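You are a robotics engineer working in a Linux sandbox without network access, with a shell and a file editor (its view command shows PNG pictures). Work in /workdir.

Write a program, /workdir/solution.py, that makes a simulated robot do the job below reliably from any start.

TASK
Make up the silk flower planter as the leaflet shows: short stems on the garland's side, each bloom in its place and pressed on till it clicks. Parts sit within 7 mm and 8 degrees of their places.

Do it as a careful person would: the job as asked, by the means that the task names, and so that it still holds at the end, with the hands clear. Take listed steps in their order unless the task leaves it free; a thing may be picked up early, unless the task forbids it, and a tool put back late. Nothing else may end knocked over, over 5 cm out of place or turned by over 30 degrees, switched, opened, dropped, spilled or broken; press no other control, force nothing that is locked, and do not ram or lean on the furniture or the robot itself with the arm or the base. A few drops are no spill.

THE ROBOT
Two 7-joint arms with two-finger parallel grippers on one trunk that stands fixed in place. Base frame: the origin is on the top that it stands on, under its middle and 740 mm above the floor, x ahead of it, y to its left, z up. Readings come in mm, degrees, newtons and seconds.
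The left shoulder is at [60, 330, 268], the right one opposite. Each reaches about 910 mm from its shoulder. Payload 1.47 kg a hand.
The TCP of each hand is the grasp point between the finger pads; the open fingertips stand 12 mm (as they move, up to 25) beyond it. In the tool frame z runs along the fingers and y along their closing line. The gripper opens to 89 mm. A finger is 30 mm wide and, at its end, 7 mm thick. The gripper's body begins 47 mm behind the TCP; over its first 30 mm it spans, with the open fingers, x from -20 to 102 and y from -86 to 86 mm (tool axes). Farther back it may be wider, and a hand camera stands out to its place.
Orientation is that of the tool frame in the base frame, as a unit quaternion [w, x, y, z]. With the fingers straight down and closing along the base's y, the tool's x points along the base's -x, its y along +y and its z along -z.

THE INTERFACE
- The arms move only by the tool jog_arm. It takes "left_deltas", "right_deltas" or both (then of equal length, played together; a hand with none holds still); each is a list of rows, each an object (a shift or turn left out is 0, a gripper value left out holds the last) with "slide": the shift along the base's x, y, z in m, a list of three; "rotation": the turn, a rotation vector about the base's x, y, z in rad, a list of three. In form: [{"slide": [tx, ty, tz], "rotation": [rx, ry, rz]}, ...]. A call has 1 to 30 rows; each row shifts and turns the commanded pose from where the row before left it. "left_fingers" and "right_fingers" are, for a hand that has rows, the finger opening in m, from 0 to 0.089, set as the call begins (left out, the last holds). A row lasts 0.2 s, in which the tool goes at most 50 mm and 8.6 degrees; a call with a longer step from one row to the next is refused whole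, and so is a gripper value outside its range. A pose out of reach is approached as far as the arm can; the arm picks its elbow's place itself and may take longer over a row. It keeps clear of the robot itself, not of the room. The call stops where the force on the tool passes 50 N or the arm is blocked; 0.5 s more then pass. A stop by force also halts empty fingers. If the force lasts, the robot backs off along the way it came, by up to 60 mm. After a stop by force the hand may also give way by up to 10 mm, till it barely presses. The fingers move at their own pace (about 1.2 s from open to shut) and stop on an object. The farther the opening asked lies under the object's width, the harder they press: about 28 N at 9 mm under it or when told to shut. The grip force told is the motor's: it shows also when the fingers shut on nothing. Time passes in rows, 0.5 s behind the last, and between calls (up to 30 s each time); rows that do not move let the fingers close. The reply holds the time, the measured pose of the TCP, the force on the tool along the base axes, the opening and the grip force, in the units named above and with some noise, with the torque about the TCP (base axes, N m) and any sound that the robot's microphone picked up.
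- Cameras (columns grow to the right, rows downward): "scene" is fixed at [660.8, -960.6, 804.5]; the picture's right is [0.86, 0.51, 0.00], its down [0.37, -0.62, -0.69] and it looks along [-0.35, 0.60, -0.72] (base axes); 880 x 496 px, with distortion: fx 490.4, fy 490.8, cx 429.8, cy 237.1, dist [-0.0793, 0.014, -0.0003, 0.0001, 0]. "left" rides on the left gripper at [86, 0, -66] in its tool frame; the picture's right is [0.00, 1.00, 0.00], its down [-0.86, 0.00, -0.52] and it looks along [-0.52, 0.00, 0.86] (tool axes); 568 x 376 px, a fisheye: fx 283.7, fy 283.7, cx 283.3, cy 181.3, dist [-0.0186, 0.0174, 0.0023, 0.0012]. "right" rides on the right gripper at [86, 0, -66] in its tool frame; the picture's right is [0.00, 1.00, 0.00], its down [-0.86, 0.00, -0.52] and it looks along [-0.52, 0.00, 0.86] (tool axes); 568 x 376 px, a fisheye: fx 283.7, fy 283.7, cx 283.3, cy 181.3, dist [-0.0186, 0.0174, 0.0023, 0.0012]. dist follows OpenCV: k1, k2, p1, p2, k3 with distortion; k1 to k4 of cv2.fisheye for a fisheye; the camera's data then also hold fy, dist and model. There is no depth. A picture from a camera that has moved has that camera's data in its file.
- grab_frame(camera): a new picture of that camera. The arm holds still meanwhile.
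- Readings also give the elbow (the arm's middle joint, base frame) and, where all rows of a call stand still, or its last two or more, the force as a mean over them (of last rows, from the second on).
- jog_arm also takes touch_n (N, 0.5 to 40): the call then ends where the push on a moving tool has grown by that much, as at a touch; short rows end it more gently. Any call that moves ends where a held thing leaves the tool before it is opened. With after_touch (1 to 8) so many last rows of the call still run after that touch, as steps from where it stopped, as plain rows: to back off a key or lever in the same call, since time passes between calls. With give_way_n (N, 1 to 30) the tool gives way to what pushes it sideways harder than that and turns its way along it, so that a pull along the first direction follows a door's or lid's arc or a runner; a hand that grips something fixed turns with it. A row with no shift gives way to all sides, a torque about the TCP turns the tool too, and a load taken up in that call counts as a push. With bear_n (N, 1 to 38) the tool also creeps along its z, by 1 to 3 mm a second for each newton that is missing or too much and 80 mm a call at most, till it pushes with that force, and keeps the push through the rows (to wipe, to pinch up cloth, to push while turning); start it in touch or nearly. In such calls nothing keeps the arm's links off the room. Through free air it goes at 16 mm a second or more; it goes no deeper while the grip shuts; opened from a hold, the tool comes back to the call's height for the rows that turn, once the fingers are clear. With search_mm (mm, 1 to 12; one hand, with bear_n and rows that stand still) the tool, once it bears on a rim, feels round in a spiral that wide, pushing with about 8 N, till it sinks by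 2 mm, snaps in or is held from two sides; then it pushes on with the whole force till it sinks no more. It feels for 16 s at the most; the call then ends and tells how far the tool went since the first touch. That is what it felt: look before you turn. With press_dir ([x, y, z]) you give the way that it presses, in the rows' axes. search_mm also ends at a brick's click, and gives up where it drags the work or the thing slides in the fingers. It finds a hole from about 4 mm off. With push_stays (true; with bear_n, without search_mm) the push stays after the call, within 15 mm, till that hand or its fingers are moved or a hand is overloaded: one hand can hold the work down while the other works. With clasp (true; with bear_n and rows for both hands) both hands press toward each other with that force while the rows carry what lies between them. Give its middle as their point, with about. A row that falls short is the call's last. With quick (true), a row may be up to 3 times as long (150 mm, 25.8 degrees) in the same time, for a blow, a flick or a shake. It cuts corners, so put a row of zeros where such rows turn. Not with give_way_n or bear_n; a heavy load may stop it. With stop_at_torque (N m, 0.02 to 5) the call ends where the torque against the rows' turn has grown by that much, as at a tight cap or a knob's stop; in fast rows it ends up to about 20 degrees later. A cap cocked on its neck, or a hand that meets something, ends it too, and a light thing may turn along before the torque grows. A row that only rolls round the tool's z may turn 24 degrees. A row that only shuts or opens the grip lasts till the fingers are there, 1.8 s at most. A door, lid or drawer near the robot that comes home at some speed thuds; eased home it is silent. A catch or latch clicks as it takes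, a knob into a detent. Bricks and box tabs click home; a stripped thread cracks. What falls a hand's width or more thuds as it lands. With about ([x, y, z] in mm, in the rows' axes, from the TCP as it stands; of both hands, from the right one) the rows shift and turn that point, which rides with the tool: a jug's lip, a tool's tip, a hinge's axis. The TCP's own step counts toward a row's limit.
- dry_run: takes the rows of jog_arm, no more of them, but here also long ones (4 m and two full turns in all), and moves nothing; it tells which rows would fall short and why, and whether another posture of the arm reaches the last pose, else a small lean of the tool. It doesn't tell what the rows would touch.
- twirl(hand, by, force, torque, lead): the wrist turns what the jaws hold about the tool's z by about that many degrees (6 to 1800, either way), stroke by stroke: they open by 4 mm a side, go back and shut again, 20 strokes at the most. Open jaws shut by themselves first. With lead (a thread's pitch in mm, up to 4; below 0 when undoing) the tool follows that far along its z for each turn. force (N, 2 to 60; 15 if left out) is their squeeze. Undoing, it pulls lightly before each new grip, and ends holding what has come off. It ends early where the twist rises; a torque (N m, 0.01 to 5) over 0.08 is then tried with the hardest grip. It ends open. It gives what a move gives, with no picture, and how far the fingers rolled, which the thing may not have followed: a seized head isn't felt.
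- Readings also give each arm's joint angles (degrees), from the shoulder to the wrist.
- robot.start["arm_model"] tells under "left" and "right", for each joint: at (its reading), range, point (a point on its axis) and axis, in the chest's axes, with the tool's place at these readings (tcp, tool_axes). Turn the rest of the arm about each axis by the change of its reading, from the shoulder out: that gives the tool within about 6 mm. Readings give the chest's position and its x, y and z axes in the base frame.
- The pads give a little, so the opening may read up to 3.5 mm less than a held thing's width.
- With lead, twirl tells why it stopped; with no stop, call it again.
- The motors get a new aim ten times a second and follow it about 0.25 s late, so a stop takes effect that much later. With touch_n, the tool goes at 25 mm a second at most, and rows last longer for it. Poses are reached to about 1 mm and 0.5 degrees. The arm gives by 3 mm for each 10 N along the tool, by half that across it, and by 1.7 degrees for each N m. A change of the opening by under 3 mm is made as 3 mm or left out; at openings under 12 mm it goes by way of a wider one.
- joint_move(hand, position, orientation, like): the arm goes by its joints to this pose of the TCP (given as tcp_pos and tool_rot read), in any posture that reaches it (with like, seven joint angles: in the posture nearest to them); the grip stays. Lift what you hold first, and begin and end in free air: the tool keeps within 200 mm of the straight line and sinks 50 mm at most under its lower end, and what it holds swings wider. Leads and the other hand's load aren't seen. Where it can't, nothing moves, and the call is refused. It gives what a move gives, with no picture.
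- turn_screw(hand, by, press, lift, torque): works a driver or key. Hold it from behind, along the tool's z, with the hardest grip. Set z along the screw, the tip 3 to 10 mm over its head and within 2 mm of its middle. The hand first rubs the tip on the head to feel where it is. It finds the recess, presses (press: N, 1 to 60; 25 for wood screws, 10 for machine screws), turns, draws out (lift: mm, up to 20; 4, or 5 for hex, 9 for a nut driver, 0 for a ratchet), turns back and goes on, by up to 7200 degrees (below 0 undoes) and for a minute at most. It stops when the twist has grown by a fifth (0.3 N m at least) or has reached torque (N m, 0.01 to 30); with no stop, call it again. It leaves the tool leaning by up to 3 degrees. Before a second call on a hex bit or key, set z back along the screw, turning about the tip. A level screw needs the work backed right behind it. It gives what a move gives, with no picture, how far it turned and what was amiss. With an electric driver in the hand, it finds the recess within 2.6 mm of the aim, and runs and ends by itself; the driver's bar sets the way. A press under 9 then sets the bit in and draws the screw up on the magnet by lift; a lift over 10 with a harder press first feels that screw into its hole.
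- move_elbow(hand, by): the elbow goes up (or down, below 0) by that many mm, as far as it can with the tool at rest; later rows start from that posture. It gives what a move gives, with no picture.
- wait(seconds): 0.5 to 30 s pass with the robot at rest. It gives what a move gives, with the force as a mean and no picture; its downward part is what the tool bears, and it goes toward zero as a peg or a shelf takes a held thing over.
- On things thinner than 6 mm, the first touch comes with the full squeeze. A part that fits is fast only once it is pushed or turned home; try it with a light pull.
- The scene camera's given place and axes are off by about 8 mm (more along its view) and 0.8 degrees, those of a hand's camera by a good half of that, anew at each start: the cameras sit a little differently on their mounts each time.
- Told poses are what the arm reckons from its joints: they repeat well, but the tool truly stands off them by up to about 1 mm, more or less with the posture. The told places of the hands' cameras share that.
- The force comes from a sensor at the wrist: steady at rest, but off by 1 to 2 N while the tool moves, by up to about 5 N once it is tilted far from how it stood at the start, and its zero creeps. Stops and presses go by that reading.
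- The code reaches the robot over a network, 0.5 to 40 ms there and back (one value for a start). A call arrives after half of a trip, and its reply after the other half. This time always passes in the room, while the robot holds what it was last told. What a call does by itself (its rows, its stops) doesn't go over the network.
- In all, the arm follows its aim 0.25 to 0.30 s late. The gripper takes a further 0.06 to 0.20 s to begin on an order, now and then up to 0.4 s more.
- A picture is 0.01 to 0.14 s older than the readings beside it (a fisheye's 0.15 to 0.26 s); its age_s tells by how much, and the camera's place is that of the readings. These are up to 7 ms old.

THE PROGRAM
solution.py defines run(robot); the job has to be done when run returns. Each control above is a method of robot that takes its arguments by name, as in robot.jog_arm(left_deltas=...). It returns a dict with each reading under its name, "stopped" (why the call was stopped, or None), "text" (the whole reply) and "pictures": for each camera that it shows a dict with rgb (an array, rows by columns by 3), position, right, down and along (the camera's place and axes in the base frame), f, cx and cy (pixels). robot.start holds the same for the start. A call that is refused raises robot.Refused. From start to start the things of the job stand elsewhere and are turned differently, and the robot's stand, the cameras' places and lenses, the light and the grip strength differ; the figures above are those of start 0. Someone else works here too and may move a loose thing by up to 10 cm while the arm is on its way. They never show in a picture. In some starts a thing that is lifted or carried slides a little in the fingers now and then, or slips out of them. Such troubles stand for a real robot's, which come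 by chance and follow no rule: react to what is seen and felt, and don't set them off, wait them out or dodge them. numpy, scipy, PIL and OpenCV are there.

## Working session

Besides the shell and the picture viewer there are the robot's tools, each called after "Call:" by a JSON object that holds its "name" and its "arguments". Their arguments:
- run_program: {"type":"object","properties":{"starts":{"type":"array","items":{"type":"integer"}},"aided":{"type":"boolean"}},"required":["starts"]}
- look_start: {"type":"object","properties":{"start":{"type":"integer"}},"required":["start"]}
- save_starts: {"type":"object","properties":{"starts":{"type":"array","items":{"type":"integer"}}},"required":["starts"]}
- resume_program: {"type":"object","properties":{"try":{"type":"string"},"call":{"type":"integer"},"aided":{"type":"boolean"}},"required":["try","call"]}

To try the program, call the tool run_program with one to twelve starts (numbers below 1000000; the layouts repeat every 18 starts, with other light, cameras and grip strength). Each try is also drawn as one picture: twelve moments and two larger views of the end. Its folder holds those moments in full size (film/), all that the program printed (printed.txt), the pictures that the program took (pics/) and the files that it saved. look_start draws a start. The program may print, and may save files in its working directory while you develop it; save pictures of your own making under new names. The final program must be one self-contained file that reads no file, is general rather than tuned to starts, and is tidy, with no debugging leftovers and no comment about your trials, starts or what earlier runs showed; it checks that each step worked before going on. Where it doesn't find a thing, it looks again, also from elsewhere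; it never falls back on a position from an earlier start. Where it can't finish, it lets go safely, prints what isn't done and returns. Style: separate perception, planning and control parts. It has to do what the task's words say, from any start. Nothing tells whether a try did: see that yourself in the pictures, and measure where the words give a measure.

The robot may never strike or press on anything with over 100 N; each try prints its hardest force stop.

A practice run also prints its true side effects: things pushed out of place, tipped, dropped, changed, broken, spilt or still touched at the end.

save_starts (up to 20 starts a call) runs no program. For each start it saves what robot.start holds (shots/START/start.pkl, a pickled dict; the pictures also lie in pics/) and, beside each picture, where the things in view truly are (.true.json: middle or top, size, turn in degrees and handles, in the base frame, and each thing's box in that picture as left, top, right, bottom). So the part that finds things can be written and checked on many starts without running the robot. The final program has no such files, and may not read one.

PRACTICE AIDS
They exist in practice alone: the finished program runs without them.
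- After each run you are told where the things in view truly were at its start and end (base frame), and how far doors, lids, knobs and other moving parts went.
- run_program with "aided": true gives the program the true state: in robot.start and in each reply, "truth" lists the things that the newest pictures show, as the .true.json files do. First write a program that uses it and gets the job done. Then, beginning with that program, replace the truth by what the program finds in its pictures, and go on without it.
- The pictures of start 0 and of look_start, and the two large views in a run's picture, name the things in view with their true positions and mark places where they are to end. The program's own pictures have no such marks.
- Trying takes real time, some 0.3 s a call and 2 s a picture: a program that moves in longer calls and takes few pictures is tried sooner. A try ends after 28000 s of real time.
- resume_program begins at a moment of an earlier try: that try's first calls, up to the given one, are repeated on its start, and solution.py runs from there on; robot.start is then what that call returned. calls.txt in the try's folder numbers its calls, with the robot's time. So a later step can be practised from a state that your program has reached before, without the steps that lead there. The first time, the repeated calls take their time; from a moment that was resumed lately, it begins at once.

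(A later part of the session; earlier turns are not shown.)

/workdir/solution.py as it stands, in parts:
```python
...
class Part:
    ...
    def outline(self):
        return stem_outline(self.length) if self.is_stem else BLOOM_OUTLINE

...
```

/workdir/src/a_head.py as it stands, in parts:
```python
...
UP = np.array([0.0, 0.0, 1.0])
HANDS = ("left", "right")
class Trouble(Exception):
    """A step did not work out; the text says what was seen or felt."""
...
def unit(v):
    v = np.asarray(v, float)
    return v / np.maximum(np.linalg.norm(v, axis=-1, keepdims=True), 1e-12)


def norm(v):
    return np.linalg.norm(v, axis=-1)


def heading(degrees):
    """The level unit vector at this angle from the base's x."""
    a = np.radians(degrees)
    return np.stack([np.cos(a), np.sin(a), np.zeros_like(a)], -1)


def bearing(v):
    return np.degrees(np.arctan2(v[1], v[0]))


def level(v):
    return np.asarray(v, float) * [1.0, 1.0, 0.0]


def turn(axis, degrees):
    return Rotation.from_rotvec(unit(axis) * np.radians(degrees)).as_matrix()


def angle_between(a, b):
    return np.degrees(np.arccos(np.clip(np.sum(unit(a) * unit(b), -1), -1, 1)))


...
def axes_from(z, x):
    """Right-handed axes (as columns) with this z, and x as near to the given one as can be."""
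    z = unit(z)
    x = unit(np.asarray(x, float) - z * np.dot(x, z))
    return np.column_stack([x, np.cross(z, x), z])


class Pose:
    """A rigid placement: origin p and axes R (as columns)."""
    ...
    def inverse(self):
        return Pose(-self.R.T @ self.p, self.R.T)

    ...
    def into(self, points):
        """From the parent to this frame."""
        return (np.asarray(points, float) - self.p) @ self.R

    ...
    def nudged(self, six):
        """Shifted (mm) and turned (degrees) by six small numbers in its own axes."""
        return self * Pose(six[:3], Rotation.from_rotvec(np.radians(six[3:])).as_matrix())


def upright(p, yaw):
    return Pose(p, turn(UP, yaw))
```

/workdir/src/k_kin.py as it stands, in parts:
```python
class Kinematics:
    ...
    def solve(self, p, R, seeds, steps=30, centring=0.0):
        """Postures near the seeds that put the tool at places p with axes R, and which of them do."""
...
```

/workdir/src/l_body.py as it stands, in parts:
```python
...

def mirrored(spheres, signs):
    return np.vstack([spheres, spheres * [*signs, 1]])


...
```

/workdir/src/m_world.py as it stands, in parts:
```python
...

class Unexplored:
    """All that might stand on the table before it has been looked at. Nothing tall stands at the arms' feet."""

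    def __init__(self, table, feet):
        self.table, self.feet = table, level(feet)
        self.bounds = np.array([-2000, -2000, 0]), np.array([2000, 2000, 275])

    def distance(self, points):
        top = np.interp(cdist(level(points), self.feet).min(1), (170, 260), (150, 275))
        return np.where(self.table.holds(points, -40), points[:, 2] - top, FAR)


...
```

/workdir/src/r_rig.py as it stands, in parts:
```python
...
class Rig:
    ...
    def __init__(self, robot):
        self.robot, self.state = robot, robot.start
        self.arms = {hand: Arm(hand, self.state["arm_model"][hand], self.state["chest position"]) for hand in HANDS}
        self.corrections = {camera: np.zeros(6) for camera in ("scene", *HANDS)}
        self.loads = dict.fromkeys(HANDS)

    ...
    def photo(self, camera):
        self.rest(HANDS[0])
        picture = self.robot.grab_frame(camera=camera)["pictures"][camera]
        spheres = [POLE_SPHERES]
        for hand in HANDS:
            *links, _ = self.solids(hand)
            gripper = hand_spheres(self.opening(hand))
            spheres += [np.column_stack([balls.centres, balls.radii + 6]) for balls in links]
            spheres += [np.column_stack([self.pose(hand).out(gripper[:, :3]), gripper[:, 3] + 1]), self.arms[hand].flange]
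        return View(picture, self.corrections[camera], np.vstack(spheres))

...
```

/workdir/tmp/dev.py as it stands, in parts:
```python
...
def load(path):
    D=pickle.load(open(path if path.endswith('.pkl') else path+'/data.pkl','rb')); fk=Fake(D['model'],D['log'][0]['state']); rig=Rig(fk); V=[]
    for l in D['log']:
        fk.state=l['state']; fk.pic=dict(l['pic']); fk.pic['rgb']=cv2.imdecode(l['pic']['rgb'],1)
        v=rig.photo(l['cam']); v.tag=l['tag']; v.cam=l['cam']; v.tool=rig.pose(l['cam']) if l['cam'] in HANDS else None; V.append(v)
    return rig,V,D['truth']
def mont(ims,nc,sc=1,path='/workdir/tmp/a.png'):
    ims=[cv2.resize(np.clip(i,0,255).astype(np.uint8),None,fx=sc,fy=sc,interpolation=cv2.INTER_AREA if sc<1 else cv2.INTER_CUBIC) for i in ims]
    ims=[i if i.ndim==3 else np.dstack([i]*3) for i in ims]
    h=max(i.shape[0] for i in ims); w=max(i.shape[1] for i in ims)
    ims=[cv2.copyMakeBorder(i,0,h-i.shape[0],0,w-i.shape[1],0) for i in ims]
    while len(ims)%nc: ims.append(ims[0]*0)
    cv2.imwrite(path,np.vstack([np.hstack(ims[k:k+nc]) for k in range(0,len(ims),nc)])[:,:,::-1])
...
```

View /workdir/tmp/a.png

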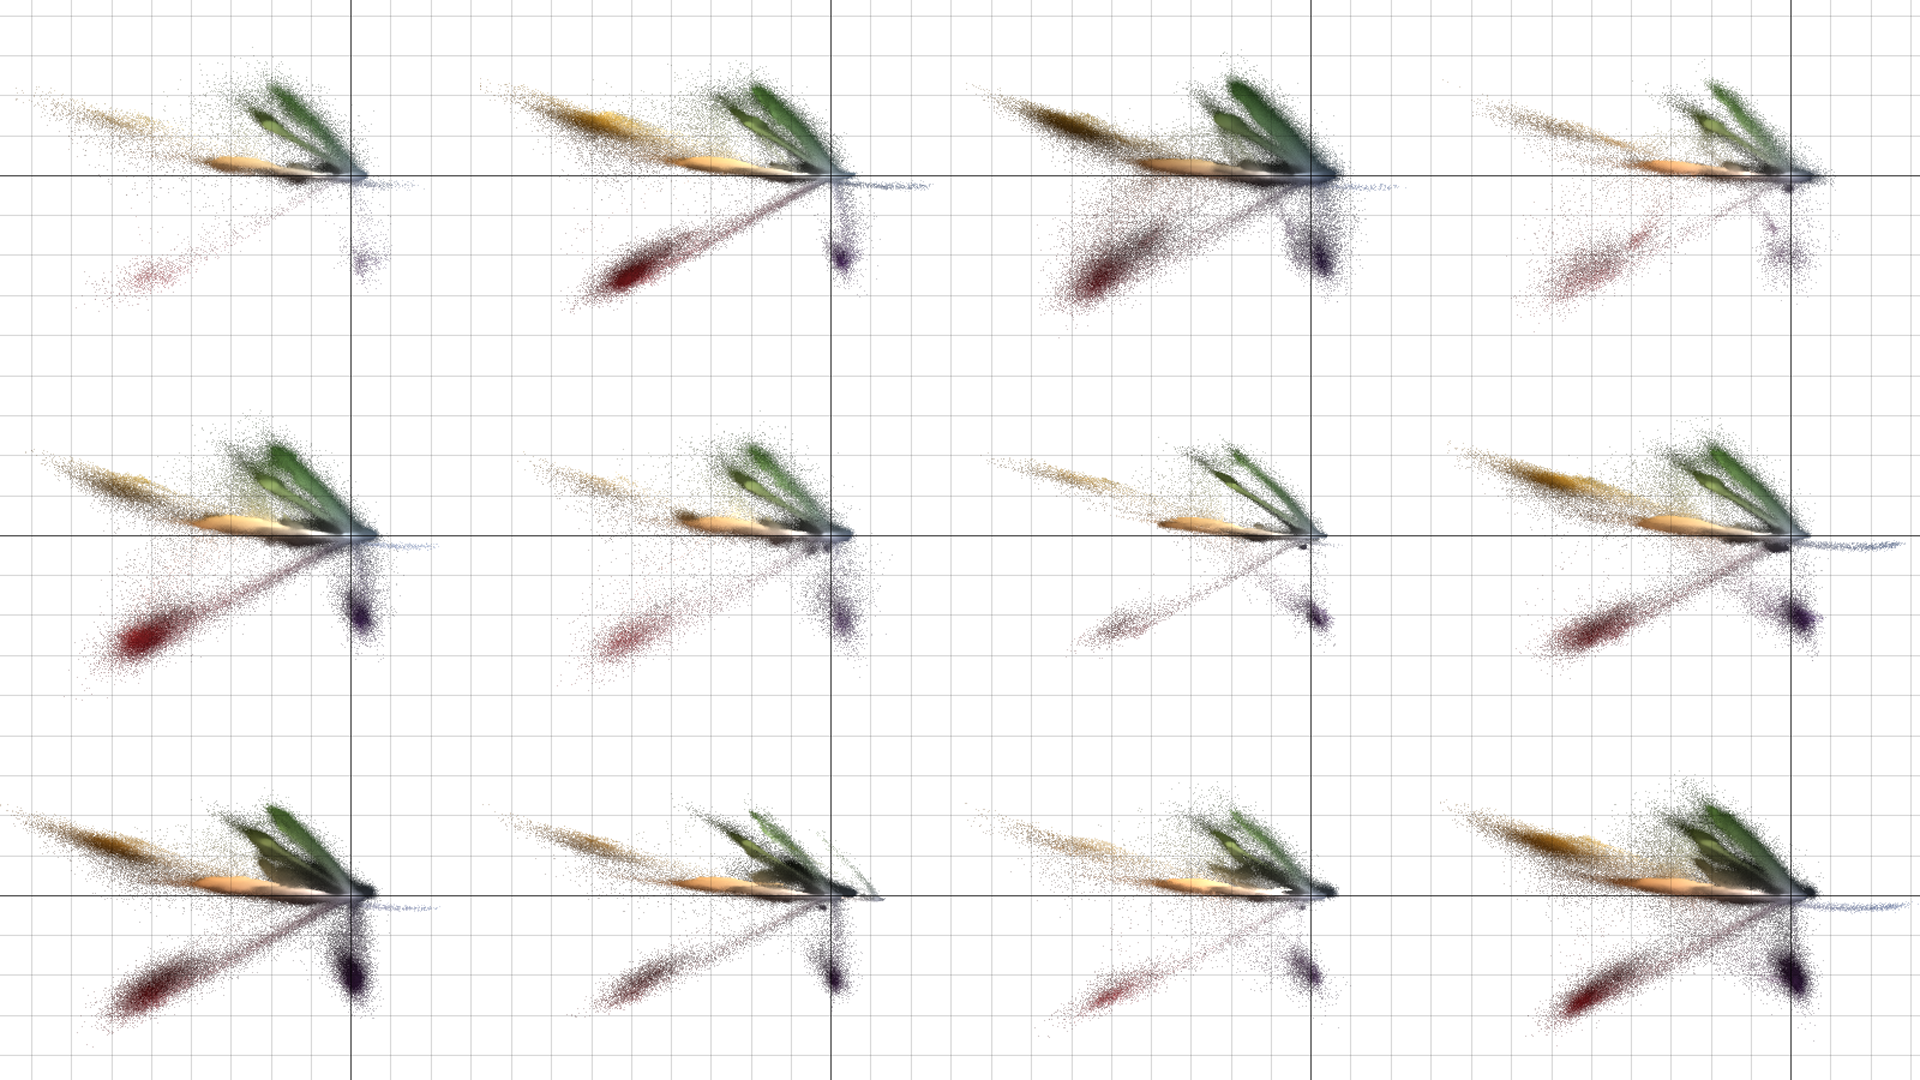

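```bash
cd /workdir; cat > src/b_kit.py <<'EOF'
# The kit. Boxes are length, width and height; their frame stands under their middle, x along them.
SIZES = {"planter": (270.0, 76.0, 52.0), "holder": (250.0, 56.0, 62.0), "block": (170.0, 104.0, 36.0),
         "board": (190.0, 125.0, 10.0)}
PLANTER_WALL = 8.0
PLANTER_FLOOR = 8.0
HOLES = np.array([(x, -16.0 * (-1) ** i, SIZES["holder"][2]) for i, x in enumerate(np.linspace(-105, 105, 6))])
HOLE_DEPTH = 45.0
LEAFLET = np.array([420.0, 297.0])
LEAFLET_LEAN = 27.0
STEM_LENGTH = {"long": 179.0, "short": 124.0}
STEM_FOOT = 48.0
PIN = 9.0
BLOOM_HEIGHT = 40.0
BLOOM_WIDTH = 44.0
SOCKET = [(0, 5.5), (9, 5.5)]
PETALS = [(10, 7), (13, 13), (19, 19), (26, 21.5), (34, 21), (40, 14)]

# Colour classes, one bit each. A pixel with none shows nothing that can be told.
TABLE, WHITE, WOOD, OLIVE, GREEN, RED, YELLOW, PURPLE = (1 << bit for bit in range(8))
COLOURS = {"planter": WHITE | WOOD, "holder": OLIVE | GREEN, "block": WOOD, "board": WOOD, "leaflet": 255 ^ TABLE,
           "long": GREEN | OLIVE, "short": GREEN | OLIVE, "red": RED, "white": WHITE, "yellow": YELLOW, "purple": PURPLE}


class Box:
    def __init__(self, pose, low, high):
        low, high = np.array(low, float), np.array(high, float)
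        self.pose, self.half = pose * Pose((low + high) / 2), (high - low) / 2
        reach = np.abs(self.pose.R) @ self.half
        self.bounds = self.pose.p - reach, self.pose.p + reach

    @classmethod
    def standing(cls, pose, size):
        return cls(pose, (-size[0] / 2, -size[1] / 2, 0), (size[0] / 2, size[1] / 2, size[2]))

    def corners(self):
        return self.pose.out(self.half * list(itertools.product((-1, 1), repeat=3)))

    def distance(self, points):
        over = np.abs(self.pose.into(points)) - self.half
        return norm(np.maximum(over, 0)) + np.minimum(over.max(-1), 0)

    def crossed(self, eye, points):
        """Where the lines of sight to the points enter the box, as shares of their lengths; infinite if never."""
        start = self.pose.into(eye)
        run = self.pose.into(points) - start + 1e-9
        a, b = (-self.half - start) / run, (self.half - start) / run
        enter, leave = np.minimum(a, b).max(-1), np.maximum(a, b).min(-1)
        return np.where((enter < leave) & (leave > 0), enter, np.inf)


class Turned:
    """A solid of revolution, given by its radius along its axis."""

    def __init__(self, foot, axis, outline):
        self.foot, self.axis, self.outline = np.array(foot, float), unit(axis), np.array(outline, float)
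        ends = self.foot + np.outer(self.outline[[0, -1], 0], self.axis)
        radius = self.outline[:, 1].max()
        self.bounds = ends.min(0) - radius, ends.max(0) + radius

    def corners(self):
        ring = heading(np.arange(0, 360, 15.0)) @ axes_from(self.axis, (0.36, 0.48, 0.8)).T
        return np.vstack([self.foot + along * self.axis + radius * ring for along, radius in self.outline])

    def distance(self, points):
        along = (points - self.foot) @ self.axis
        flat = np.stack([along, norm(points - self.foot - along[:, None] * self.axis)], -1)
        rim = np.vstack([self.outline[0] * [1, 0], self.outline, self.outline[-1] * [1, 0]])
        start, run = rim[:-1], np.diff(rim, axis=0)
        offset = flat[:, None] - start
        share = np.clip((offset * run).sum(-1) / np.maximum((run * run).sum(-1), 1e-9), 0, 1)
        gap = norm(offset - share[..., None] * run).min(1)
        inside = flat[:, 1] < np.interp(along, *self.outline.T, left=-1, right=-1)
        return np.where(inside, -gap, gap)


class Balls:
    def __init__(self, spheres):
        self.centres, self.radii = spheres[:, :3], spheres[:, 3]
        self.bounds = (self.centres - self.radii[:, None]).min(0), (self.centres + self.radii[:, None]).max(0)

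    def distance(self, points):
        return (cdist(points, self.centres) - self.radii).min(1)


def beads(*corners, spacing=0.7):
    """Spheres (x, y, z, radius) strung along a line of such spheres."""
    corners = np.array(corners, float)
    strung = [corners[:1]]
    for a, b in zip(corners, corners[1:]):
        count = int(np.ceil(norm(b[:3] - a[:3]) / (spacing * (a[3] + b[3]) / 2)))
        strung.append(np.linspace(a, b, count + 1)[1:])
    return np.vstack(strung)


@dataclass(eq=False)
class Crate:
    """The planter, the holder, a wooden rack, or the leaflet (its frame is under its front edge, y to its back)."""
    kind: str
    pose: Pose

    @property
    def middle(self):
        return self.box.pose.p

    @property
    def box(self):
        if self.kind == "leaflet":
            return Box.standing(self.pose * Pose(R=turn((1, 0, 0), -LEAFLET_LEAN)), (LEAFLET[0], 2, LEAFLET[1]))
        return Box.standing(self.pose, SIZES[self.kind])

    def walls(self):
        """What can't be seen through."""
        if self.kind != "planter":
            return [self.box]
        x, y, z = np.array(SIZES["planter"]) * [0.5, 0.5, 1]
        return [Box(self.pose, low, high) for low, high in (
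            ((-x, -y, 0), (x, PLANTER_WALL - y, z)), ((-x, y - PLANTER_WALL, 0), (x, y, z)),
            ((-x, -y, 0), (PLANTER_WALL - x, y, z)), ((x - PLANTER_WALL, -y, 0), (x, y, z)),
            ((-x, -y, 0), (x, y, PLANTER_FLOOR)))]

    def solids(self):
        """What can't be moved through: that takes in the board's pegs and the leaflet's stand."""
        if self.kind == "board":
            return [self.box] + [Turned(self.pose.out((x, y, 0)), UP, [(0, 7), (15, 7), (15.1, 3), (23, 3)])
                                 for x in (-55, 0, 55) for y in (-30, 30)]
        if self.kind == "leaflet":
            return [Box(self.box.pose, -self.box.half - 4, self.box.half + [4, 150, 4])]
        return self.walls()

    def pieces(self):
        """Convex pieces to look for, each with its colours and how exactly it is known."""
        return [(self.box, COLOURS[self.kind], 0.4)]

    def spheres(self):
        length, width, height = SIZES[self.kind]
        end, side = length / 2 - 12, width / 2 - 12
        return np.vstack([beads((-end, y, z, 16), (end, y, z, 16), spacing=1.4) for y in (-side, side)
                          for z in (13, height - 13)]) @ pad4(self.pose.R).T + [*self.pose.p, 0]

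    def placed(self, pose):
        return Crate(self.kind, pose * self.pose)


def pad4(R):
    return np.block([[R, np.zeros((3, 1))], [np.zeros((1, 3)), 1]])


@dataclass(eq=False)
class Part:
    """A stem or a bloom: where its lower end is and which way it points from there."""
    kind: str
    foot: np.ndarray
    axis: np.ndarray

    @property
    def is_stem(self):
        return self.kind in STEM_LENGTH

    @property
    def length(self):
        return STEM_LENGTH.get(self.kind, BLOOM_HEIGHT)

    @property
    def tip(self):
        return self.at(self.length)

    @property
    def middle(self):
        return self.at(self.length / 2 if self.is_stem else 27.0)

    @property
    def lean(self):
        return angle_between(self.axis, UP)

    def at(self, along):
        return self.foot + np.multiply.outer(along, self.axis)

    def _turned(self, outline):
        return Turned(self.foot, self.axis, outline)

    def leaves(self):
        return self._turned([(self.length - 70, 3), (self.length - 42, 22), (self.length - 39, 22)])

    def solids(self):
        if not self.is_stem:
            return [self._turned(SOCKET + PETALS)]
        end = self.length
        return [self._turned([(0, 4), (STEM_FOOT, 4), (STEM_FOOT + 1, 3), (end - 15, 3), (end - 12, 5), (end - PIN, 5),
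                              (end - PIN + 0.1, 2), (end, 2)]), self.leaves()]

    def pieces(self):
        """Convex pieces to look for, each with its colours and how exactly it is known."""
        if not self.is_stem:
            return [(self._turned(PETALS), COLOURS[self.kind], 1.2), (self._turned(SOCKET), GREEN | OLIVE, 0.4)]
        end = self.length
        outlines = [[(0, 1.5), (2, 3), (5, 3.8), (STEM_FOOT, 3.8)], [(STEM_FOOT, 3), (end - 68, 3)],
                    [(end - 45, 3), (end - 14, 3)], [(end - 14, 3), (end - 11, 5), (end - PIN, 5)],
                    [(end - PIN, 2), (end - 2, 2), (end, 0.8)]]
        return [(self._turned(outline), GREEN | OLIVE, 0.25) for outline in outlines]

    def spheres(self):
        if self.is_stem:
            return np.vstack([beads((*self.at(4.0), 4), (*self.at(self.length - 4), 4), spacing=2),
                              [(*self.at(self.length - 48), 20)]])
        return np.array([(*self.at(5.5), 5.5), (*self.at(27.0), 22)])

    def placed(self, pose):
        return Part(self.kind, pose.out(self.foot), pose.R @ self.axis)


EOF
python - <<'EOF'
p='/workdir/src/m_world.py'; s=open(p).read()
s=s[s.index('class Unexplored'):]
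open(p,'w').write(s)
p='/workdir/src/l_body.py'; s=open(p).read()
s=s[s.index('def mirrored'):]
open(p,'w').write(s)
EOF
cat > src/c_view.py <<'EOF'
# ======================================================================================
# Perception
# ======================================================================================

class Camera:
    """What is learnt about a camera: how it sits off its told place, and how the table's colour looks to it."""

    def __init__(self):
        self.correction = np.zeros(6)
        self.table_tints = []


def tints(rgb):
    """Lightness, blueness and greenness on a logarithmic scale."""
    r, g, b = np.moveaxis(np.log(rgb + 6), -1, 0)
    return np.stack([g, b - r, g - (r + b) / 2], -1)


def table_tint(tint):
    """The tint of the table: the commonest one among the bluest pixels."""
    lit = tint[tint[:, 0] > np.percentile(tint[:, 0], 90) - 1.0]
    usual = np.median(lit[lit[:, 1] > np.percentile(lit[:, 1], 92) - 0.1], 0)
    for _ in range(3):
        usual = np.median(lit[np.abs(lit[:, 1] - usual[1]) < 0.09], 0)
    return usual


def colour_classes(tint):
    """The class of each pixel, from its tint less the table's."""
    light, blue, green = np.moveaxis(tint, -1, 0)
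    rules = [((green > 0.15) & (green > -0.85 * blue), GREEN), ((green > 0.15) & (green > -0.42 * blue), OLIVE),
             ((green < -0.18) & (blue < green), RED), (green < -0.18, PURPLE),
             ((blue < -0.75) & (green > 0.33 + 0.17 * np.maximum(blue, -1.3)), YELLOW), (light < -1.3, 0),
             (blue < -0.55, WOOD), (blue < -0.15, WHITE)]
    return np.select(*zip(*rules), TABLE).astype(np.uint8)


class View:
    """One picture, with its camera and with the spheres that stand for the robot in it."""

    def __init__(self, picture, camera, robot_spheres):
        self.rgb = np.asarray(picture["rgb"], np.float32)
        self.size = np.array(self.rgb.shape[1::-1])
        self.focal = np.array([picture["f"], picture.get("fy", picture["f"])])
        self.centre = np.array([picture["cx"], picture["cy"]])
        self.lens = np.array([*picture.get("dist", ()), 0, 0, 0, 0, 0], float)
        self.fisheye = picture.get("model") == "fisheye"
        axes = np.column_stack([picture["right"], picture["down"], picture["along"]])
        self.told = Pose(picture["position"], Rotation.from_matrix(axes).as_matrix())
        self.camera, self.robot_spheres = camera, robot_spheres
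        self.tint = tints(cv2.GaussianBlur(self.rgb, (0, 0), 0.7))
        self.renew()

    def renew(self):
        """Take in what is now known about the camera."""
        self.pose = self.told.nudged(self.camera.correction)
        self.hidden = self.covered(self.robot_spheres) | (self.rgb.max(-1) < 3)
        if len(self.camera.table_tints) < 7:
            self.camera.table_tints.append(table_tint(self.tint[~self.hidden][::9]))
        usual = np.percentile(self.camera.table_tints, 60, axis=0)
        self.classes = colour_classes(self.tint - usual.astype(np.float32)) * ~self.hidden

    def _bent(self, angle):
        """The distance from the picture's middle, in focal lengths, of rays at this angle to the camera's axis."""
        k = self.lens
        if self.fisheye:
            return angle * np.polyval([k[3], k[2], k[1], k[0], 1], np.minimum(angle, 1.4) ** 2)
        slope = np.tan(np.minimum(angle, 1.3))
        return slope * np.polyval([k[4], k[1], k[0], 1], np.minimum(slope, 1.5) ** 2)

    def pixels(self, points, pose=None):
        local = (pose or self.pose).into(points)
        aside = np.maximum(np.hypot(local[..., 0], local[..., 1]), 1e-9)
        scale = self._bent(np.arctan2(aside, local[..., 2])) / aside
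        return local[..., :2] * scale[..., None] * self.focal + self.centre

    def on_level(self, pixels, height, pose=None):
        """Where the rays of these pixels meet a level plane."""
        pose = pose or self.pose
        flat = (np.asarray(pixels, float) - self.centre) / self.focal
        angles = np.linspace(0, 1.3, 400)
        angle = np.interp(norm(flat), self._bent(angles), angles)[..., None]
        rays = np.concatenate([unit(flat) * np.sin(angle), np.cos(angle)], -1) @ pose.R.T
        return pose.p + rays * ((height - pose.p[2]) / np.minimum(rays[..., 2], -1e-3))[..., None]

    def read(self, image, pixels):
        """The nearest values of an image as large as the picture; 0 outside."""
        x, y = np.rint(pixels[..., 0]).astype(int), np.rint(pixels[..., 1]).astype(int)
        inside = (x >= 0) & (y >= 0) & (x < self.size[0]) & (y < self.size[1])
        return image[y * inside, x * inside] * inside

    def colours(self, pixels):
        """Colours between the pixels, for a table of places."""
        return cv2.remap(self.rgb, pixels.astype(np.float32), None, cv2.INTER_LINEAR)

    def covered(self, spheres):
        """The pixels that these spheres hide."""
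        offsets, radii = spheres[:, :3] - self.pose.p, spheres[:, 3]
        distances = norm(offsets)
        ahead = (distances > radii + 12) & (offsets @ self.pose.R[:, 2] > 0.1 * distances)
        offsets, radii = offsets[ahead], radii[ahead] / np.sqrt(1 - (radii / distances)[ahead] ** 2)
        across = unit(np.cross(offsets, self.pose.R[:, 0]))
        sides = np.stack([across, np.cross(unit(offsets), across)], 1) * radii[:, None, None]
        rims = self.pixels(self.pose.p + offsets[:, None] + heading(np.arange(0, 360, 30.0))[:, :2] @ sides)
        mask = np.zeros(self.rgb.shape[:2], np.uint8)
        for rim in np.rint(np.clip(rims, -3000, 3000)).astype(np.int32):
            cv2.fillConvexPoly(mask, rim, 1)
        return mask > 0

    def behind(self, points, walls):
        """Which points lie behind one of the boxes."""
        reach = 1 - 1.5 / norm(points - self.pose.p)
        return np.any([wall.crossed(self.pose.p, points) < reach for wall in walls] + [reach > 1], 0)


def grid(*axes):
    return np.stack(np.meshgrid(*axes, indexing="ij"), -1).astype(float)


@dataclass
class Table:
    """The frame has its x along the wall and its y toward it. The top spans low to high; the wall is at high y."""
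    frame: Pose
    low: np.ndarray
    high: np.ndarray

    def holds(self, points, margin=0.0):
        local = self.frame.into(points)[..., :2]
        return np.all((local > self.low + margin) & (local < self.high - margin), -1)

    def points(self, step, heights=(0.0,)):
        return self.frame.out(grid(*(np.arange(low, high, step) for low, high in zip(self.low, self.high)), heights))


def find_table(view):
    """The table's top, from the straight edges of its colour. The wall stands at the nearer edge ahead."""
    blue = cv2.morphologyEx((view.classes == TABLE).astype(np.uint8), cv2.MORPH_OPEN, np.ones((7, 7)))
    patches = [c[:, 0] for c in cv2.findContours(blue, cv2.RETR_EXTERNAL, cv2.CHAIN_APPROX_NONE)[0]
               if cv2.contourArea(c) > 1500]
    if not patches:
        raise Trouble("the table is not in the picture")
    pixels = np.vstack(patches)
    points = view.on_level(pixels, 0.0)
    true_edge = np.all((pixels > 3) & (pixels < view.size - 4), 1)
    yaws = np.arange(0, 360, 0.5)
    reach = points @ heading(yaws).T
    extent = np.percentile(reach, 98, axis=0)
    support = (np.abs(reach[true_edge] - extent) < 10).sum(0)
    sides = np.argmax(support.reshape(4, -1).sum(0)) + np.arange(4) * len(yaws) // 4
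    wall = min((k for k in sides if heading(yaws[k])[0] > 0.3), key=lambda k: extent[k])
    frame = upright((0, 0, 0), yaws[wall] - 90)
    low, high = np.percentile(frame.into(points)[:, :2], [1, 99], axis=0)
    return Table(frame, low, np.array([high[0], extent[wall]]))


EOF
cat > src/d_fit.py <<'EOF'
def votes(views, points, colours, walls=(), against=TABLE | WHITE | WOOD, grow=0):
    """For each point, how many views show one of the colours there and how many show that nothing is."""
    yes, no = np.zeros((2, *points.shape[:-1]))
    for view in views:
        classes = view.classes
        if grow:
            classes = classes | cv2.dilate(classes & colours, np.ones((2 * grow + 1,) * 2))
        shown = view.read(classes, view.pixels(points)) * (norm(points - view.pose.p) < 640)
        if walls:
            shown[shown > 0] *= ~view.behind(points[shown > 0], walls)
        yes += shown & colours > 0
        no += (shown & colours == 0) & (shown & against > 0)
    return yes, no


def silhouette(eye, corners, spacing):
    """Points along the outline of a convex piece as seen from the eye, with the ways that lead out of it."""
    middle = corners.mean(0)
    local = Pose(eye, axes_from(middle - eye, (0.48, 0.6, 0.64))).into(corners)
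    if local[:, 2].min() < 10:
        return np.zeros((0, 3)), np.zeros((0, 3))
    flat = local[:, :2] / local[:, 2:] * norm(middle - eye)
    ring = cv2.convexHull(flat.astype(np.float32), returnPoints=False)[:, 0]
    ring = np.append(ring, ring[0])
    travelled = np.concatenate([[0], np.cumsum(norm(np.diff(flat[ring], axis=0)) + 1e-6)])
    at = np.interp(np.arange(spacing / 2, travelled[-1], spacing), travelled, np.arange(len(ring)))
    a, b = corners[ring[at.astype(int)]], corners[ring[at.astype(int) + 1]]
    points = a + (at % 1)[:, None] * (b - a)
    normals = unit(np.cross(a - eye, b - eye))
    return points, normals * np.sign(((points - middle) * normals).sum(-1))[:, None]


def edges(view, points, normals, colours, reach):
    """How far out along the normals the colours end (nan where they don't), and the size of a pixel there."""
    pixel = norm(points - view.pose.p) / view.focal[0]
    half = int(min(2 * reach / pixel.min(), 60)) + 7
    offsets = np.arange(-half, half + 1) * pixel[:, None] / 2
    pixels = view.pixels(points[:, None] + offsets[..., None] * normals[:, None])
    classes = view.read(view.classes, pixels)
    inside, outside = classes & colours > 0, (classes > 0) & (classes & colours == 0)
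    k = np.arange(3, 2 * half - 4)
    ends = inside[:, k] & inside[:, k - 2] & ~inside[:, k + 1] & outside[:, k + 2] & outside[:, k + 4]
    at = k[np.argmin(np.where(ends, np.abs(k - half), np.inf), 1)]
    rows = np.arange(len(points))[:, None]
    profile = view.colours(pixels[rows, at[:, None] + np.arange(-3, 5)])
    contrast = profile[:, :1] - profile[:, -1:]
    share = ((profile - profile[:, -1:]) * contrast).sum(-1) / ((contrast ** 2).sum(-1) + 1e-6)
    found = offsets[rows[:, 0], at] + (np.clip(share, 0, 1).sum(1) - 3.5) * pixel / 2
    return np.where(ends.any(1), found, np.nan), pixel


def outline_offsets(thing, views, walls, reach):
    """Rows of point, normal, offset of the edge found there, and its uncertainty, over all outlines in view."""
    rows = [np.zeros((0, 8))]
    pieces = thing.pieces()
    for view in views:
        eye = view.pose.p
        if norm(thing.middle - eye) > 640:
            continue
        for solid, colours, exactness in pieces:
            points, normals = silhouette(eye, solid.corners(), 8.0 if isinstance(solid, Box) else 2.5)
            clear = ~view.behind(points, walls)
            for out in (-1.5, 2.5):
                clear &= view.read(view.classes, view.pixels(points + out * normals)) > 0
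            beside = unit(points + 1.5 * normals - eye)
            for neighbour, _, _ in pieces:
                if neighbour is not solid:
                    clear &= ~within_outline(eye, neighbour.corners(), beside)
            if clear.any():
                offsets, pixel = edges(view, points[clear], normals[clear], colours, reach)
                rows.append(np.column_stack([points[clear], normals[clear], offsets, np.hypot(exactness, 0.5 * pixel)]))
    return np.vstack(rows)


def within_outline(eye, corners, rays):
    """Which rays from the eye meet a convex piece."""
    axes = axes_from(corners.mean(0) - eye, (0.48, 0.6, 0.64))
    local, rays = (corners - eye) @ axes, rays @ axes
    hull = cv2.convexHull((local[:, :2] / local[:, 2:]).astype(np.float32))[:, 0]
    run, offset = np.roll(hull, -1, 0) - hull, (rays[:, :2] / rays[:, 2:])[:, None] - hull
    return np.all(run[:, 0] * offset[..., 1] > run[:, 1] * offset[..., 0], 1)


ON_TABLE = (20, 20, 1e-3, 1e-3, 1e-3, 10)
ANYHOW = (10, 10, 10, 15, 15, 15)


def fit(thing, views, walls=(), doubt=ANYHOW, pivot=None, reaches=(8, 5, 3, 2)):
    """The thing moved till its outlines meet the edges in the pictures, and the share of them that then do.

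    Its place is in doubt by so many mm and degrees along and about the pivot's axes."""
    pivot = pivot or Pose(thing.middle)
    moved, share = np.zeros(6), 0.0
    for reach in reaches:
        now = pivot.nudged(moved)
        rows = outline_offsets(thing.placed(now * pivot.inverse()), views, walls, reach)
        found = rows[np.isfinite(rows[:, 6])]
        if len(found) < 12:
            return thing, 0.0
        points, normals, offsets, sigma = found[:, :3], found[:, 3:6], found[:, 6], found[:, 7]
        J = np.hstack([normals @ pivot.R, np.radians(np.cross(points - now.p, normals) @ pivot.R)])
        prior = np.diag(1.0 / np.square(doubt))
        step = np.zeros(6)
        for tolerance in (reach / 2, reach / 3, reach / 5, reach / 8):
            weights = 0.2 / sigma ** 2 / (1 + ((offsets - J @ step) / np.maximum(1.5 * sigma, tolerance)) ** 2)
            step = np.linalg.solve(J.T * weights @ J + prior, J.T @ (weights * offsets) - prior @ moved)
        moved += step
        share = (np.abs(offsets - J @ step) < 2.5 * sigma).sum() / len(rows)
    return thing.placed(pivot.nudged(moved) * pivot.inverse()), share


def match_rectangle(evidence, step, inside, outside):
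    """Where (cell and angle) the boxes marked inside lie on evidence of 1 and those outside on -1, with the score."""
    radius = int(np.abs(np.vstack([inside, outside])).max() * 1.2 / step) + 2
    offsets = grid(*[np.arange(-radius, radius + 1) * step] * 2, [0])[:, :, 0]
    best = (-np.inf,)
    for yaw in range(0, 360, 3):
        x, y, _ = np.moveaxis(offsets @ turn(UP, yaw), -1, 0)
        within, round_it = (np.any([(x > x0) & (x < x1) & (y > y0) & (y < y1) for x0, x1, y0, y1 in boxes], 0)
                            for boxes in (inside, outside))
        round_it &= ~within
        kernel = within / within.sum() - round_it / round_it.sum()
        score = cv2.filter2D(evidence.astype(np.float32), -1, kernel.astype(np.float32), borderType=cv2.BORDER_CONSTANT) / 2
        best = max(best, (score.max(), np.unravel_index(score.argmax(), score.shape), yaw))
    return best


def find_crate(kind, views, table, walls=(), floor=0.0):
    """The best place for a crate's outline in the views laid together at the height of its top; None if poor."""
    if kind == "leaflet":
        height, x = 0.0, LEAFLET[0] / 2
        inside, outside = [(-x, x, 0, 60)], [(-x - 25, x + 25, -25, 60)]
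    else:
        height, x, y = floor + SIZES[kind][2], SIZES[kind][0] / 2, SIZES[kind][1] / 2
        inside, outside = [(-x, x, -y, y)], [(-x - 14, x + 14, -y - 14, y + 14)]
    cells = table.points(5.0, [height])[:, :, 0]
    colours = {"planter": WHITE, "holder": OLIVE}.get(kind, COLOURS[kind])
    yes, no = votes(views, cells, colours, walls, against=TABLE if kind in ("leaflet", "planter") else 255)
    score, cell, yaw = match_rectangle((yes - 4 * no) / np.maximum(yes + 4 * no, 1), 5.0, inside, outside)
    if score < 0.45:
        return None
    crate = Crate(kind, Pose(level(cells[cell]) + floor * UP, table.frame.R @ turn(UP, yaw)))
    crate.score = score
    return crate


def find_holes(view, holder, reach):
    """The holder's empty holes that show in the view: their numbers and pixels."""
    numbers, pixels = [], []
    offsets = grid(*[np.arange(-reach - 9, reach + 9.1, 0.5)] * 2, [0])[:, :, 0]
    for number, hole in enumerate(holder.pose.out(HOLES)):
        sight = view.pose.p - hole
        if norm(sight) > 520 or angle_between(sight, UP) > 62:
            continue
        patch = view.pixels(hole + offsets)
        light, classes = view.colours(patch)[..., 1], view.read(view.classes, patch)
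        if (classes == OLIVE).mean() < 0.3:
            continue
        top = np.median(light[classes == OLIVE])
        blobs, count = ndimage.label(light < 0.55 * top)
        spots = []
        for label in range(1, count + 1):
            blob = blobs == label
            if not 30 < blob.sum() / 4 < 95:
                continue
            reach_out = ndimage.distance_transform_edt(~blob) / 2
            rim = (reach_out > 2.5) & (reach_out < 4)
            darkness = np.clip(0.85 - light / top, 0, 0.55) * (reach_out < 2)
            centre = np.tensordot(darkness, offsets, 2) / darkness.sum()
            if (classes[rim] == OLIVE).mean() > 0.9 and norm(offsets[blob] - centre).max() < 6.5 and norm(centre) < reach:
                spots.append(centre)
        if spots:
            numbers.append(number)
            pixels.append(view.pixels(hole + min(spots, key=norm)))
    return numbers, np.array(pixels)


def fit_holes(holder, views, cameras=(), reach=6.0):
    """The holder placed by its holes, and how many were seen. The cameras named are corrected along with it."""
    sightings = [(view, *find_holes(view, holder, reach)) for view in views]
    sightings = [sighting for sighting in sightings if sighting[1]]
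    count = sum(len(numbers) for _, numbers, _ in sightings)
    if count < 2:
        return holder, count

    def pose_for(x):
        return holder.pose.nudged([x[0], x[1], 0, 0, 0, x[2]])

    def misses(x):
        corrections = dict(zip(cameras, x[3:].reshape(-1, 6)))
        rows = [x[:3] / 10, (x[3:].reshape(-1, 6) / [4, 4, 4, 0.5, 0.5, 0.5]).ravel()]
        for view, numbers, pixels in sightings:
            eye = view.told.nudged(corrections.get(view.camera, view.camera.correction))
            holes = pose_for(x).out(HOLES[numbers])
            sigma = 0.25 + 0.15 * norm(holes - eye.p) ** 2 / (eye.p[2] - holes[:, 2]) / view.focal[0]
            rows.append(((view.on_level(pixels, holes[0, 2], eye) - holes)[:, :2] / sigma[:, None]).ravel())
        return np.concatenate(rows)

    start = np.concatenate([np.zeros(3)] + [camera.correction for camera in cameras])
    x = optimize.least_squares(misses, start, loss="soft_l1", f_scale=2.0).x
    for camera, correction in zip(cameras, x[3:].reshape(-1, 6)):
        camera.correction = correction
    fit_holes.res = misses(x)[3 + 6 * len(cameras):]
    return Crate("holder", pose_for(x)), count


EOF
python - <<'EOF'
p='/workdir/src/r_rig.py'; s=open(p).read()
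s=s.replace('self.corrections = {camera: np.zeros(6) for camera in ("scene", *HANDS)}','self.cameras = {name: Camera() for name in ("scene", *HANDS)}').replace('self.corrections[camera]','self.cameras[camera]')
open(p,'w').write(s)
EOF
cat > tmp/t4.py <<'EOF'
exec(open('/workdir/tmp/dev.py').read())
for r in ['014_start0','015_start7','015_start5','015_start9','015_start12','015_start13','015_start14']:
    rig,V,T=load('runs/'+r); table=find_table(V[0]); S=[v for v in V if v.tag=='survey']; t=time.time()
    for v in S: v.renew()
    h=find_crate('holder',S,table); tr={x['name'].split()[-1]:x for x in T}
    def err(c):
        x=tr.get(c.kind)
        if x is None: return 'no truth'
        p=c.middle
        return (p-x['centre']).round(1), round((bearing(c.pose.R[:,0])-x['yaw']+90)%180-90,1)
    print(r,'holder',h.score,err(h),time.time()-t)
    C=[v for v in V if v.tag in('survey','calib')]; cams=[rig.cameras[k] for k in HANDS]
    for reach in (18,5):
        h,n=fit_holes(h,C,cams,reach)
        for v in V: v.renew()
        print('  ',n,err(h),[c.correction for c in cams],fit_holes.res.std(),round(time.time()-t,1))
    for k in ('leaflet','planter','block','board'):
        c=find_crate(k,S,table)
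        if c is None: print('  ',k,None); continue
        c2,sh=fit(c,C,doubt=ON_TABLE); print('  ',k,round(c.score,2),err(c),err(c2),round(sh,2),round(time.time()-t,1))
    c2,sh=fit(h,C,doubt=ON_TABLE); print('   holder edges',h.pose.into(c2.pose.p),sh)
EOF
python tmp/t4.py
```

```text
014_start0 holder 0.68114746 (array([-2.2,  6.5,  0. ]), np.float64(1.0)) 0.5757386684417725
   73 (array([-1. ,  0.3,  0. ]), np.float64(-0.3)) [array([-3.02, -1.11, 12.93, -0.18,  0.  , -0.36]), array([ 3.25,  0.2 ,  1.1 , -0.27,  0.17,  0.7 ])] 1.0111545527267038 1.3
   76 (array([-1. ,  0.3,  0. ]), np.float64(-0.3)) [array([-3.05, -1.08, 12.96, -0.17,  0.01, -0.36]), array([ 3.3 ,  0.19,  1.04, -0.27,  0.16,  0.71])] 0.9978815339358574 1.8
   leaflet 0.9 (array([-21.1, -17.5,  -0.7]), np.float64(0.0)) (array([-19.1, -18.3,  -0.7]), np.float64(-0.4)) 0.83 2.3
   planter 0.81 (array([ 2.7,  2.4, -0. ]), np.float64(0.0)) (array([-0.6,  0.6, -0. ]), np.float64(0.0)) 0.72 2.7
   block 0.74 (array([-0.1,  2.1,  0. ]), np.float64(0.0)) (array([-0.5,  1.7, -0. ]), np.float64(-0.1)) 0.75 3.2
   board 0.75 (array([ 0.6,  1.4, -7. ]), np.float64(0.0)) (array([-0.1,  0.7, -7. ]), np.float64(-0.3)) 0.67 3.7
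   holder edges [-0.14 -0.3  -0.  ] 0.9667802385008518
015_start7 holder 0.6794218 (array([-1.4, -1.1,  0. ]), np.float64(-0.5)) 0.581021785736084
   69 (array([-0.2, -0.8,  0. ]), np.float64(-0.4)) [array([ 0.22,  3.89, -6.68,  0.08,  0.17,  0.35]), array([-0.05, -2.86,  8.54,  0.14,  0.19, -0.23])] 0.46783294766918765 1.3
   70 (array([-0.2, -0.8,  0. ]), np.float64(-0.4)) [array([ 0.21,  3.89, -6.68,  0.08,  0.17,  0.35]), array([-0.09, -2.89,  8.58,  0.13,  0.2 , -0.24])] 0.4686089963538884 1.9
   leaflet 0.83 (array([-17.3,  25.7,  -0.7]), np.float64(-0.5)) (array([-16.9,  20.9,  -0.7]), np.float64(0.2)) 0.57 2.4
   planter 0.76 (array([0.1, 1.5, 0. ]), np.float64(-0.5)) (array([ 1. , -0.8, -0. ]), np.float64(-0.0)) 0.82 2.9
   block 0.83 (array([-2.5, -3.5,  0. ]), np.float64(2.5)) (array([ 0.9, -1.3, -0. ]), np.float64(0.0)) 0.81 3.3
   board 0.83 (array([ 1.6, -0.1, -7. ]), np.float64(-0.5)) (array([-0.2, -0.5, -7. ]), np.float64(-0.1)) 0.79 3.8
   holder edges [-0.03 -0.38 -0.  ] 0.9625570776255707
015_start5 holder 0.60063136 (array([ 2.1, -7.2,  0. ]), np.float64(-2.0)) 0.6111078262329102
   68 (array([ 0.7, -1. ,  0. ]), np.float64(-0.4)) [array([-8.04,  3.07,  2.31, -0.1 , -0.24,  0.08]), array([-1.47,  1.96,  1.22,  0.24, -0.47, -0.05])] 0.6406928861949245 1.4
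   68 (array([ 0.7, -1. ,  0. ]), np.float64(-0.4)) [array([-8.04,  3.07,  2.31, -0.1 , -0.24,  0.08]), array([-1.47,  1.96,  1.22,  0.24, -0.47, -0.05])] 0.6391412762348716 1.9
   leaflet 0.91 (array([-21.8,  17.2,  -0.7]), np.float64(-1.0)) (array([-21.5,  15. ,  -0.7]), np.float64(-0.1)) 0.8 2.4
   planter 0.81 (array([3.5, 1.4, 0. ]), np.float64(0.0)) (array([ 1.2, -1.1, -0. ]), np.float64(0.0)) 0.75 2.9
   block 0.57 (array([-368.3, -341.4,    0. ]), np.float64(0.0)) (array([-367.3, -341.4,   -0. ]), np.float64(0.8)) 0.24 3.3
   board 0.79 (array([ 1.6, -2.4, -7. ]), np.float64(0.0)) (array([ 0.4, -0.3, -7. ]), np.float64(-0.5)) 0.58 3.9
   holder edges [-0.13  0.35 -0.  ] 0.9333333333333333
015_start9 holder 0.67643565 (array([-1.2, -3.1,  0. ]), np.float64(-0.5)) 0.5738890171051025
   65 (array([ 1.4, -1.2,  0. ]), np.float64(-0.2)) [array([ 5.11,  3.63, -1.67,  0.22,  0.11,  0.24]), array([ 4.39, -2.8 ,  5.77,  0.04, -0.13, -0.75])] 1.368810382687115 1.3
   66 (array([ 1.4, -1.2,  0. ]), np.float64(-0.2)) [array([ 4.44,  3.65, -1.94,  0.24,  0.27,  0.21]), array([ 4.39, -2.8 ,  5.73,  0.04, -0.14, -0.74])] 1.3638719501654248 1.9
   leaflet 0.96 (array([-18.7, -18.3,  -0.7]), np.float64(-0.5)) (array([-18.2, -18.5,  -0.7]), np.float64(-0.5)) 0.82 2.4
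   planter 0.82 (array([ 2.2, -0.1,  0. ]), np.float64(-0.5)) (array([ 0.9, -0.9, -0. ]), np.float64(0.3)) 0.85 2.9
   block 0.64 (array([2. , 2.2, 0. ]), np.float64(-3.5)) (array([ 0.7,  0.5, -0. ]), np.float64(-0.5)) 0.73 3.3
   board 0.64 (array([ 1.9,  0.9, -7. ]), np.float64(0.5)) (array([ 2.1, -2.3, -7. ]), np.float64(0.7)) 0.62 3.8
   holder edges [-0.11 -0.32 -0.  ] 0.9825632083696599
015_start12 holder 0.72652936 (array([-5.5,  0.2,  0. ]), np.float64(0.5)) 0.6355364322662354
   70 (array([-1.,  0.,  0.]), np.float64(-0.3)) [array([-4.85, -3.27, -5.46, -0.02,  0.04,  0.1 ]), array([ 3.28,  1.5 , -4.15, -0.12,  0.5 , -0.44])] 0.8488528536914569 1.5
   70 (array([-1.,  0., -0.]), np.float64(-0.3)) [array([-4.84, -3.27, -5.46, -0.02,  0.04,  0.1 ]), array([ 3.28,  1.5 , -4.16, -0.12,  0.5 , -0.44])] 0.8488933741991649 2.1
   leaflet 0.92 (array([-16.4,  23.6,  -0.7]), np.float64(1.5)) (array([-16.6,  21.8,  -0.7]), np.float64(0.5)) 0.7 2.6
   planter 0.71 (array([-0.7,  0.6, -0. ]), np.float64(-0.5)) (array([-0.8, -0.6, -0. ]), np.float64(-0.5)) 0.74 3.0
   block 0.78 (array([-2.8, -3.8,  0. ]), np.float64(-0.5)) (array([ 0. , -0.9, -0. ]), np.float64(-0.1)) 0.82 3.5
   board 0.92 (array([ 1.4, -0.3, -7. ]), np.float64(-0.5)) (array([-0.9, -0.4, -7. ]), np.float64(-0.2)) 0.76 4.0
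   holder edges [-0.01 -0.19 -0.  ] 0.8248803827751197
015_start13 holder 0.6471142 (array([-6.9, -0. ,  0. ]), np.float64(-0.5)) 0.647618293762207
   70 (array([ 0.2, -0.3,  0. ]), np.float64(0.1)) [array([ 2.34,  0.06,  1.33,  0.14,  0.53, -0.22]), array([ 4.34, -0.17, -4.33, -0.17,  0.14, -0.66])] 0.8837619011691762 1.5
   70 (array([ 0.2, -0.3, -0. ]), np.float64(0.1)) [array([ 2.34,  0.06,  1.33,  0.14,  0.52, -0.22]), array([ 4.32, -0.18, -4.33, -0.17,  0.15, -0.66])] 0.8846621748165938 2.1
   leaflet 0.85 (array([-19. , -24.5,  -0.7]), np.float64(-0.5)) (array([-16.1, -21.3,  -0.7]), np.float64(0.3)) 0.79 2.6
   planter 0.6 (array([ 0.8,  2.2, -0. ]), np.float64(-1.5)) (array([ 0.7, -0.1, -0. ]), np.float64(0.1)) 0.7 3.1
   block 0.78 (array([-1. ,  1.9, -0. ]), np.float64(-1.5)) (array([ 0.2,  0.2, -0. ]), np.float64(0.0)) 0.77 3.6
   board 0.84 (array([-1.1,  0.1, -7. ]), np.float64(1.5)) (array([ 0.4, -0.5, -7. ]), np.float64(0.1)) 0.71 4.1
   holder edges [ 0.05 -0.02 -0.  ] 0.7753134040501446
015_start14 holder 0.796366 (array([-1.7,  2.9,  0. ]), np.float64(-0.5)) 0.6300873756408691
   86 (array([-1. , -0.7,  0. ]), np.float64(0.5)) [array([-4.71, -3.15,  1.59, -0.04,  0.64, -0.18]), array([ 2.85,  0.37,  3.92, -0.04, -0.11, -0.28])] 1.1010733807446595 1.5
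   86 (array([-1. , -0.7,  0. ]), np.float64(0.5)) [array([-4.78, -3.03,  1.68, -0.01,  0.65, -0.19]), array([ 2.84,  0.37,  3.93, -0.05, -0.11, -0.29])] 1.1028492372187684 2.1
   leaflet 0.9 (array([-28.1, -19.8,  -0.7]), np.float64(-0.5)) (array([-20.1, -19.4,  -0.7]), np.float64(-0.2)) 0.76 2.6
   planter 0.78 (array([-1.4,  0.8,  0. ]), np.float64(0.5)) (array([-0.3, -0.6, -0. ]), np.float64(0.3)) 0.81 3.1
   block 0.83 (array([-0., -0.,  0.]), np.float64(-0.5)) (array([-1.5,  0.2, -0. ]), np.float64(-0.0)) 0.78 3.6
   board 0.74 (array([ 1. , -0.4, -7. ]), np.float64(-0.5)) (array([-1.3, -0.4, -7. ]), np.float64(0.1)) 0.66 4.2
   holder edges [-0.03  0.17 -0.  ] 0.9648711943793911
```

```bash
cd /workdir; cat >> tmp/dev.py <<'EOF'
PAL=np.zeros((256,3)); 
for b,c in ((TABLE,(110,150,200)),(WHITE,(255,255,255)),(WOOD,(220,160,90)),(OLIVE,(130,160,40)),(GREEN,(0,130,30)),(RED,(230,0,0)),(YELLOW,(255,240,0)),(PURPLE,(150,0,220))): PAL[b]=c
RUNS=['014_start0','015_start7','015_start5','015_start9','015_start12','015_start13','015_start14']
def calibrated(r):
    rig,V,T=load('/workdir/runs/'+r); table=find_table(V[0]); S=[v for v in V if v.tag=='survey']
    for v in S: v.renew()
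    h=find_crate('holder',S,table); C=[v for v in V if v.tag in('survey','calib')]; cams=[rig.cameras[k] for k in HANDS]
    for reach in (18,5):
        h,n=fit_holes(h,C,cams,reach)
        for v in V: v.renew()
    return rig,V,T,table,h
EOF
cat > tmp/t5.py <<'EOF'
exec(open('/workdir/tmp/dev.py').read())
ims=[]
for r,ks in (('015_start5',(2,5,17)),('015_start12',(3,12,18)),('015_start13',(4,16,19))):
    rig,V,T,table,h=calibrated(r)
    for k in ks: ims+=[V[k].rgb*1.3,PAL[V[k].classes]]
    for v in V:
        if v.tag in('survey','calib'):
            n,px=find_holes(v,h,5)
            if n:
                e=(v.on_level(px,62)-h.pose.out(HOLES[n]))@h.pose.R; print(v.cam,v.tag,len(n),e.mean(0)[:2],(e-e.mean(0)).std(0)[:2])
mont(ims,4,0.85)
EOF
python tmp/t5.py
```

```text
left survey 6 [-0.06 -0.06] [0.15 0.11]
left survey 6 [-0.07 -0.06] [0.11 0.05]
left survey 6 [-0.29  0.02] [0.07 0.05]
left survey 1 [-1.07 -0.23] [0. 0.]
left survey 4 [-0.23 -0.12] [0.1  0.08]
left survey 1 [-0.25 -0.84] [0. 0.]
left survey 2 [0.41 0.41] [0.02 0.06]
left calib 6 [-0.22 -0.25] [0.16 0.1 ]
left calib 6 [-0.02 -0.25] [0.11 0.05]
left calib 6 [ 0.03 -0.3 ] [0.07 0.09]
right survey 6 [0.   0.02] [0.11 0.05]
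right calib 6 [0.17 0.41] [0.03 0.07]
right calib 6 [0.32 0.53] [0.11 0.07]
right calib 6 [0.2  0.13] [0.11 0.04]
left survey 2 [ 0.64 -0.27] [0.16 0.09]
left survey 5 [ 0.27 -0.03] [0.13 0.05]
left survey 6 [ 0.02 -0.05] [0.14 0.07]
left survey 6 [ 0.37 -0.32] [0.13 0.09]
left survey 1 [ 0.02 -0.35] [0. 0.]
left survey 1 [ 0.08 -0.39] [0. 0.]
left survey 3 [-0.06 -0.59] [0.08 0.07]
left survey 3 [-0.29 -0.07] [0.06 0.05]
left calib 5 [ 0.32 -0.37] [0.02 0.06]
left calib 6 [ 0.3  -0.31] [0.12 0.06]
left calib 6 [ 0.03 -0.35] [0.08 0.06]
right survey 2 [-0.46 -0.16] [0.02 0.08]
right survey 6 [0.02 0.22] [0.09 0.06]
right calib 6 [-0.22  0.6 ] [0.13 0.08]
right calib 6 [-0.43  0.37] [0.12 0.04]
right calib 6 [-0.49  0.6 ] [0.19 0.03]
right survey 6 [-0.1  -0.15] [0.11 0.09]
right survey 6 [-0.06 -0.48] [0.1  0.09]
right survey 6 [-0.23  0.08] [0.1  0.05]
right survey 6 [ 0.02 -0.13] [0.05 0.04]
right survey 1 [-0.04 -0.5 ] [0. 0.]
right survey 4 [-0.07 -0.17] [0.04 0.05]
right survey 4 [-0.42  0.01] [0.12 0.08]
right survey 1 [-0.37 -0.11] [0. 0.]
right calib 6 [-0.23 -0.14] [0.16 0.07]
right calib 6 [-0.35 -0.27] [0.07 0.07]
right calib 6 [-0.45 -0.05] [0.15 0.03]
left calib 6 [0.71 0.66] [0.08 0.09]
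left calib 6 [0.61 0.38] [0.02 0.03]
left calib 6 [0.52 0.25] [0.09 0.07]
```

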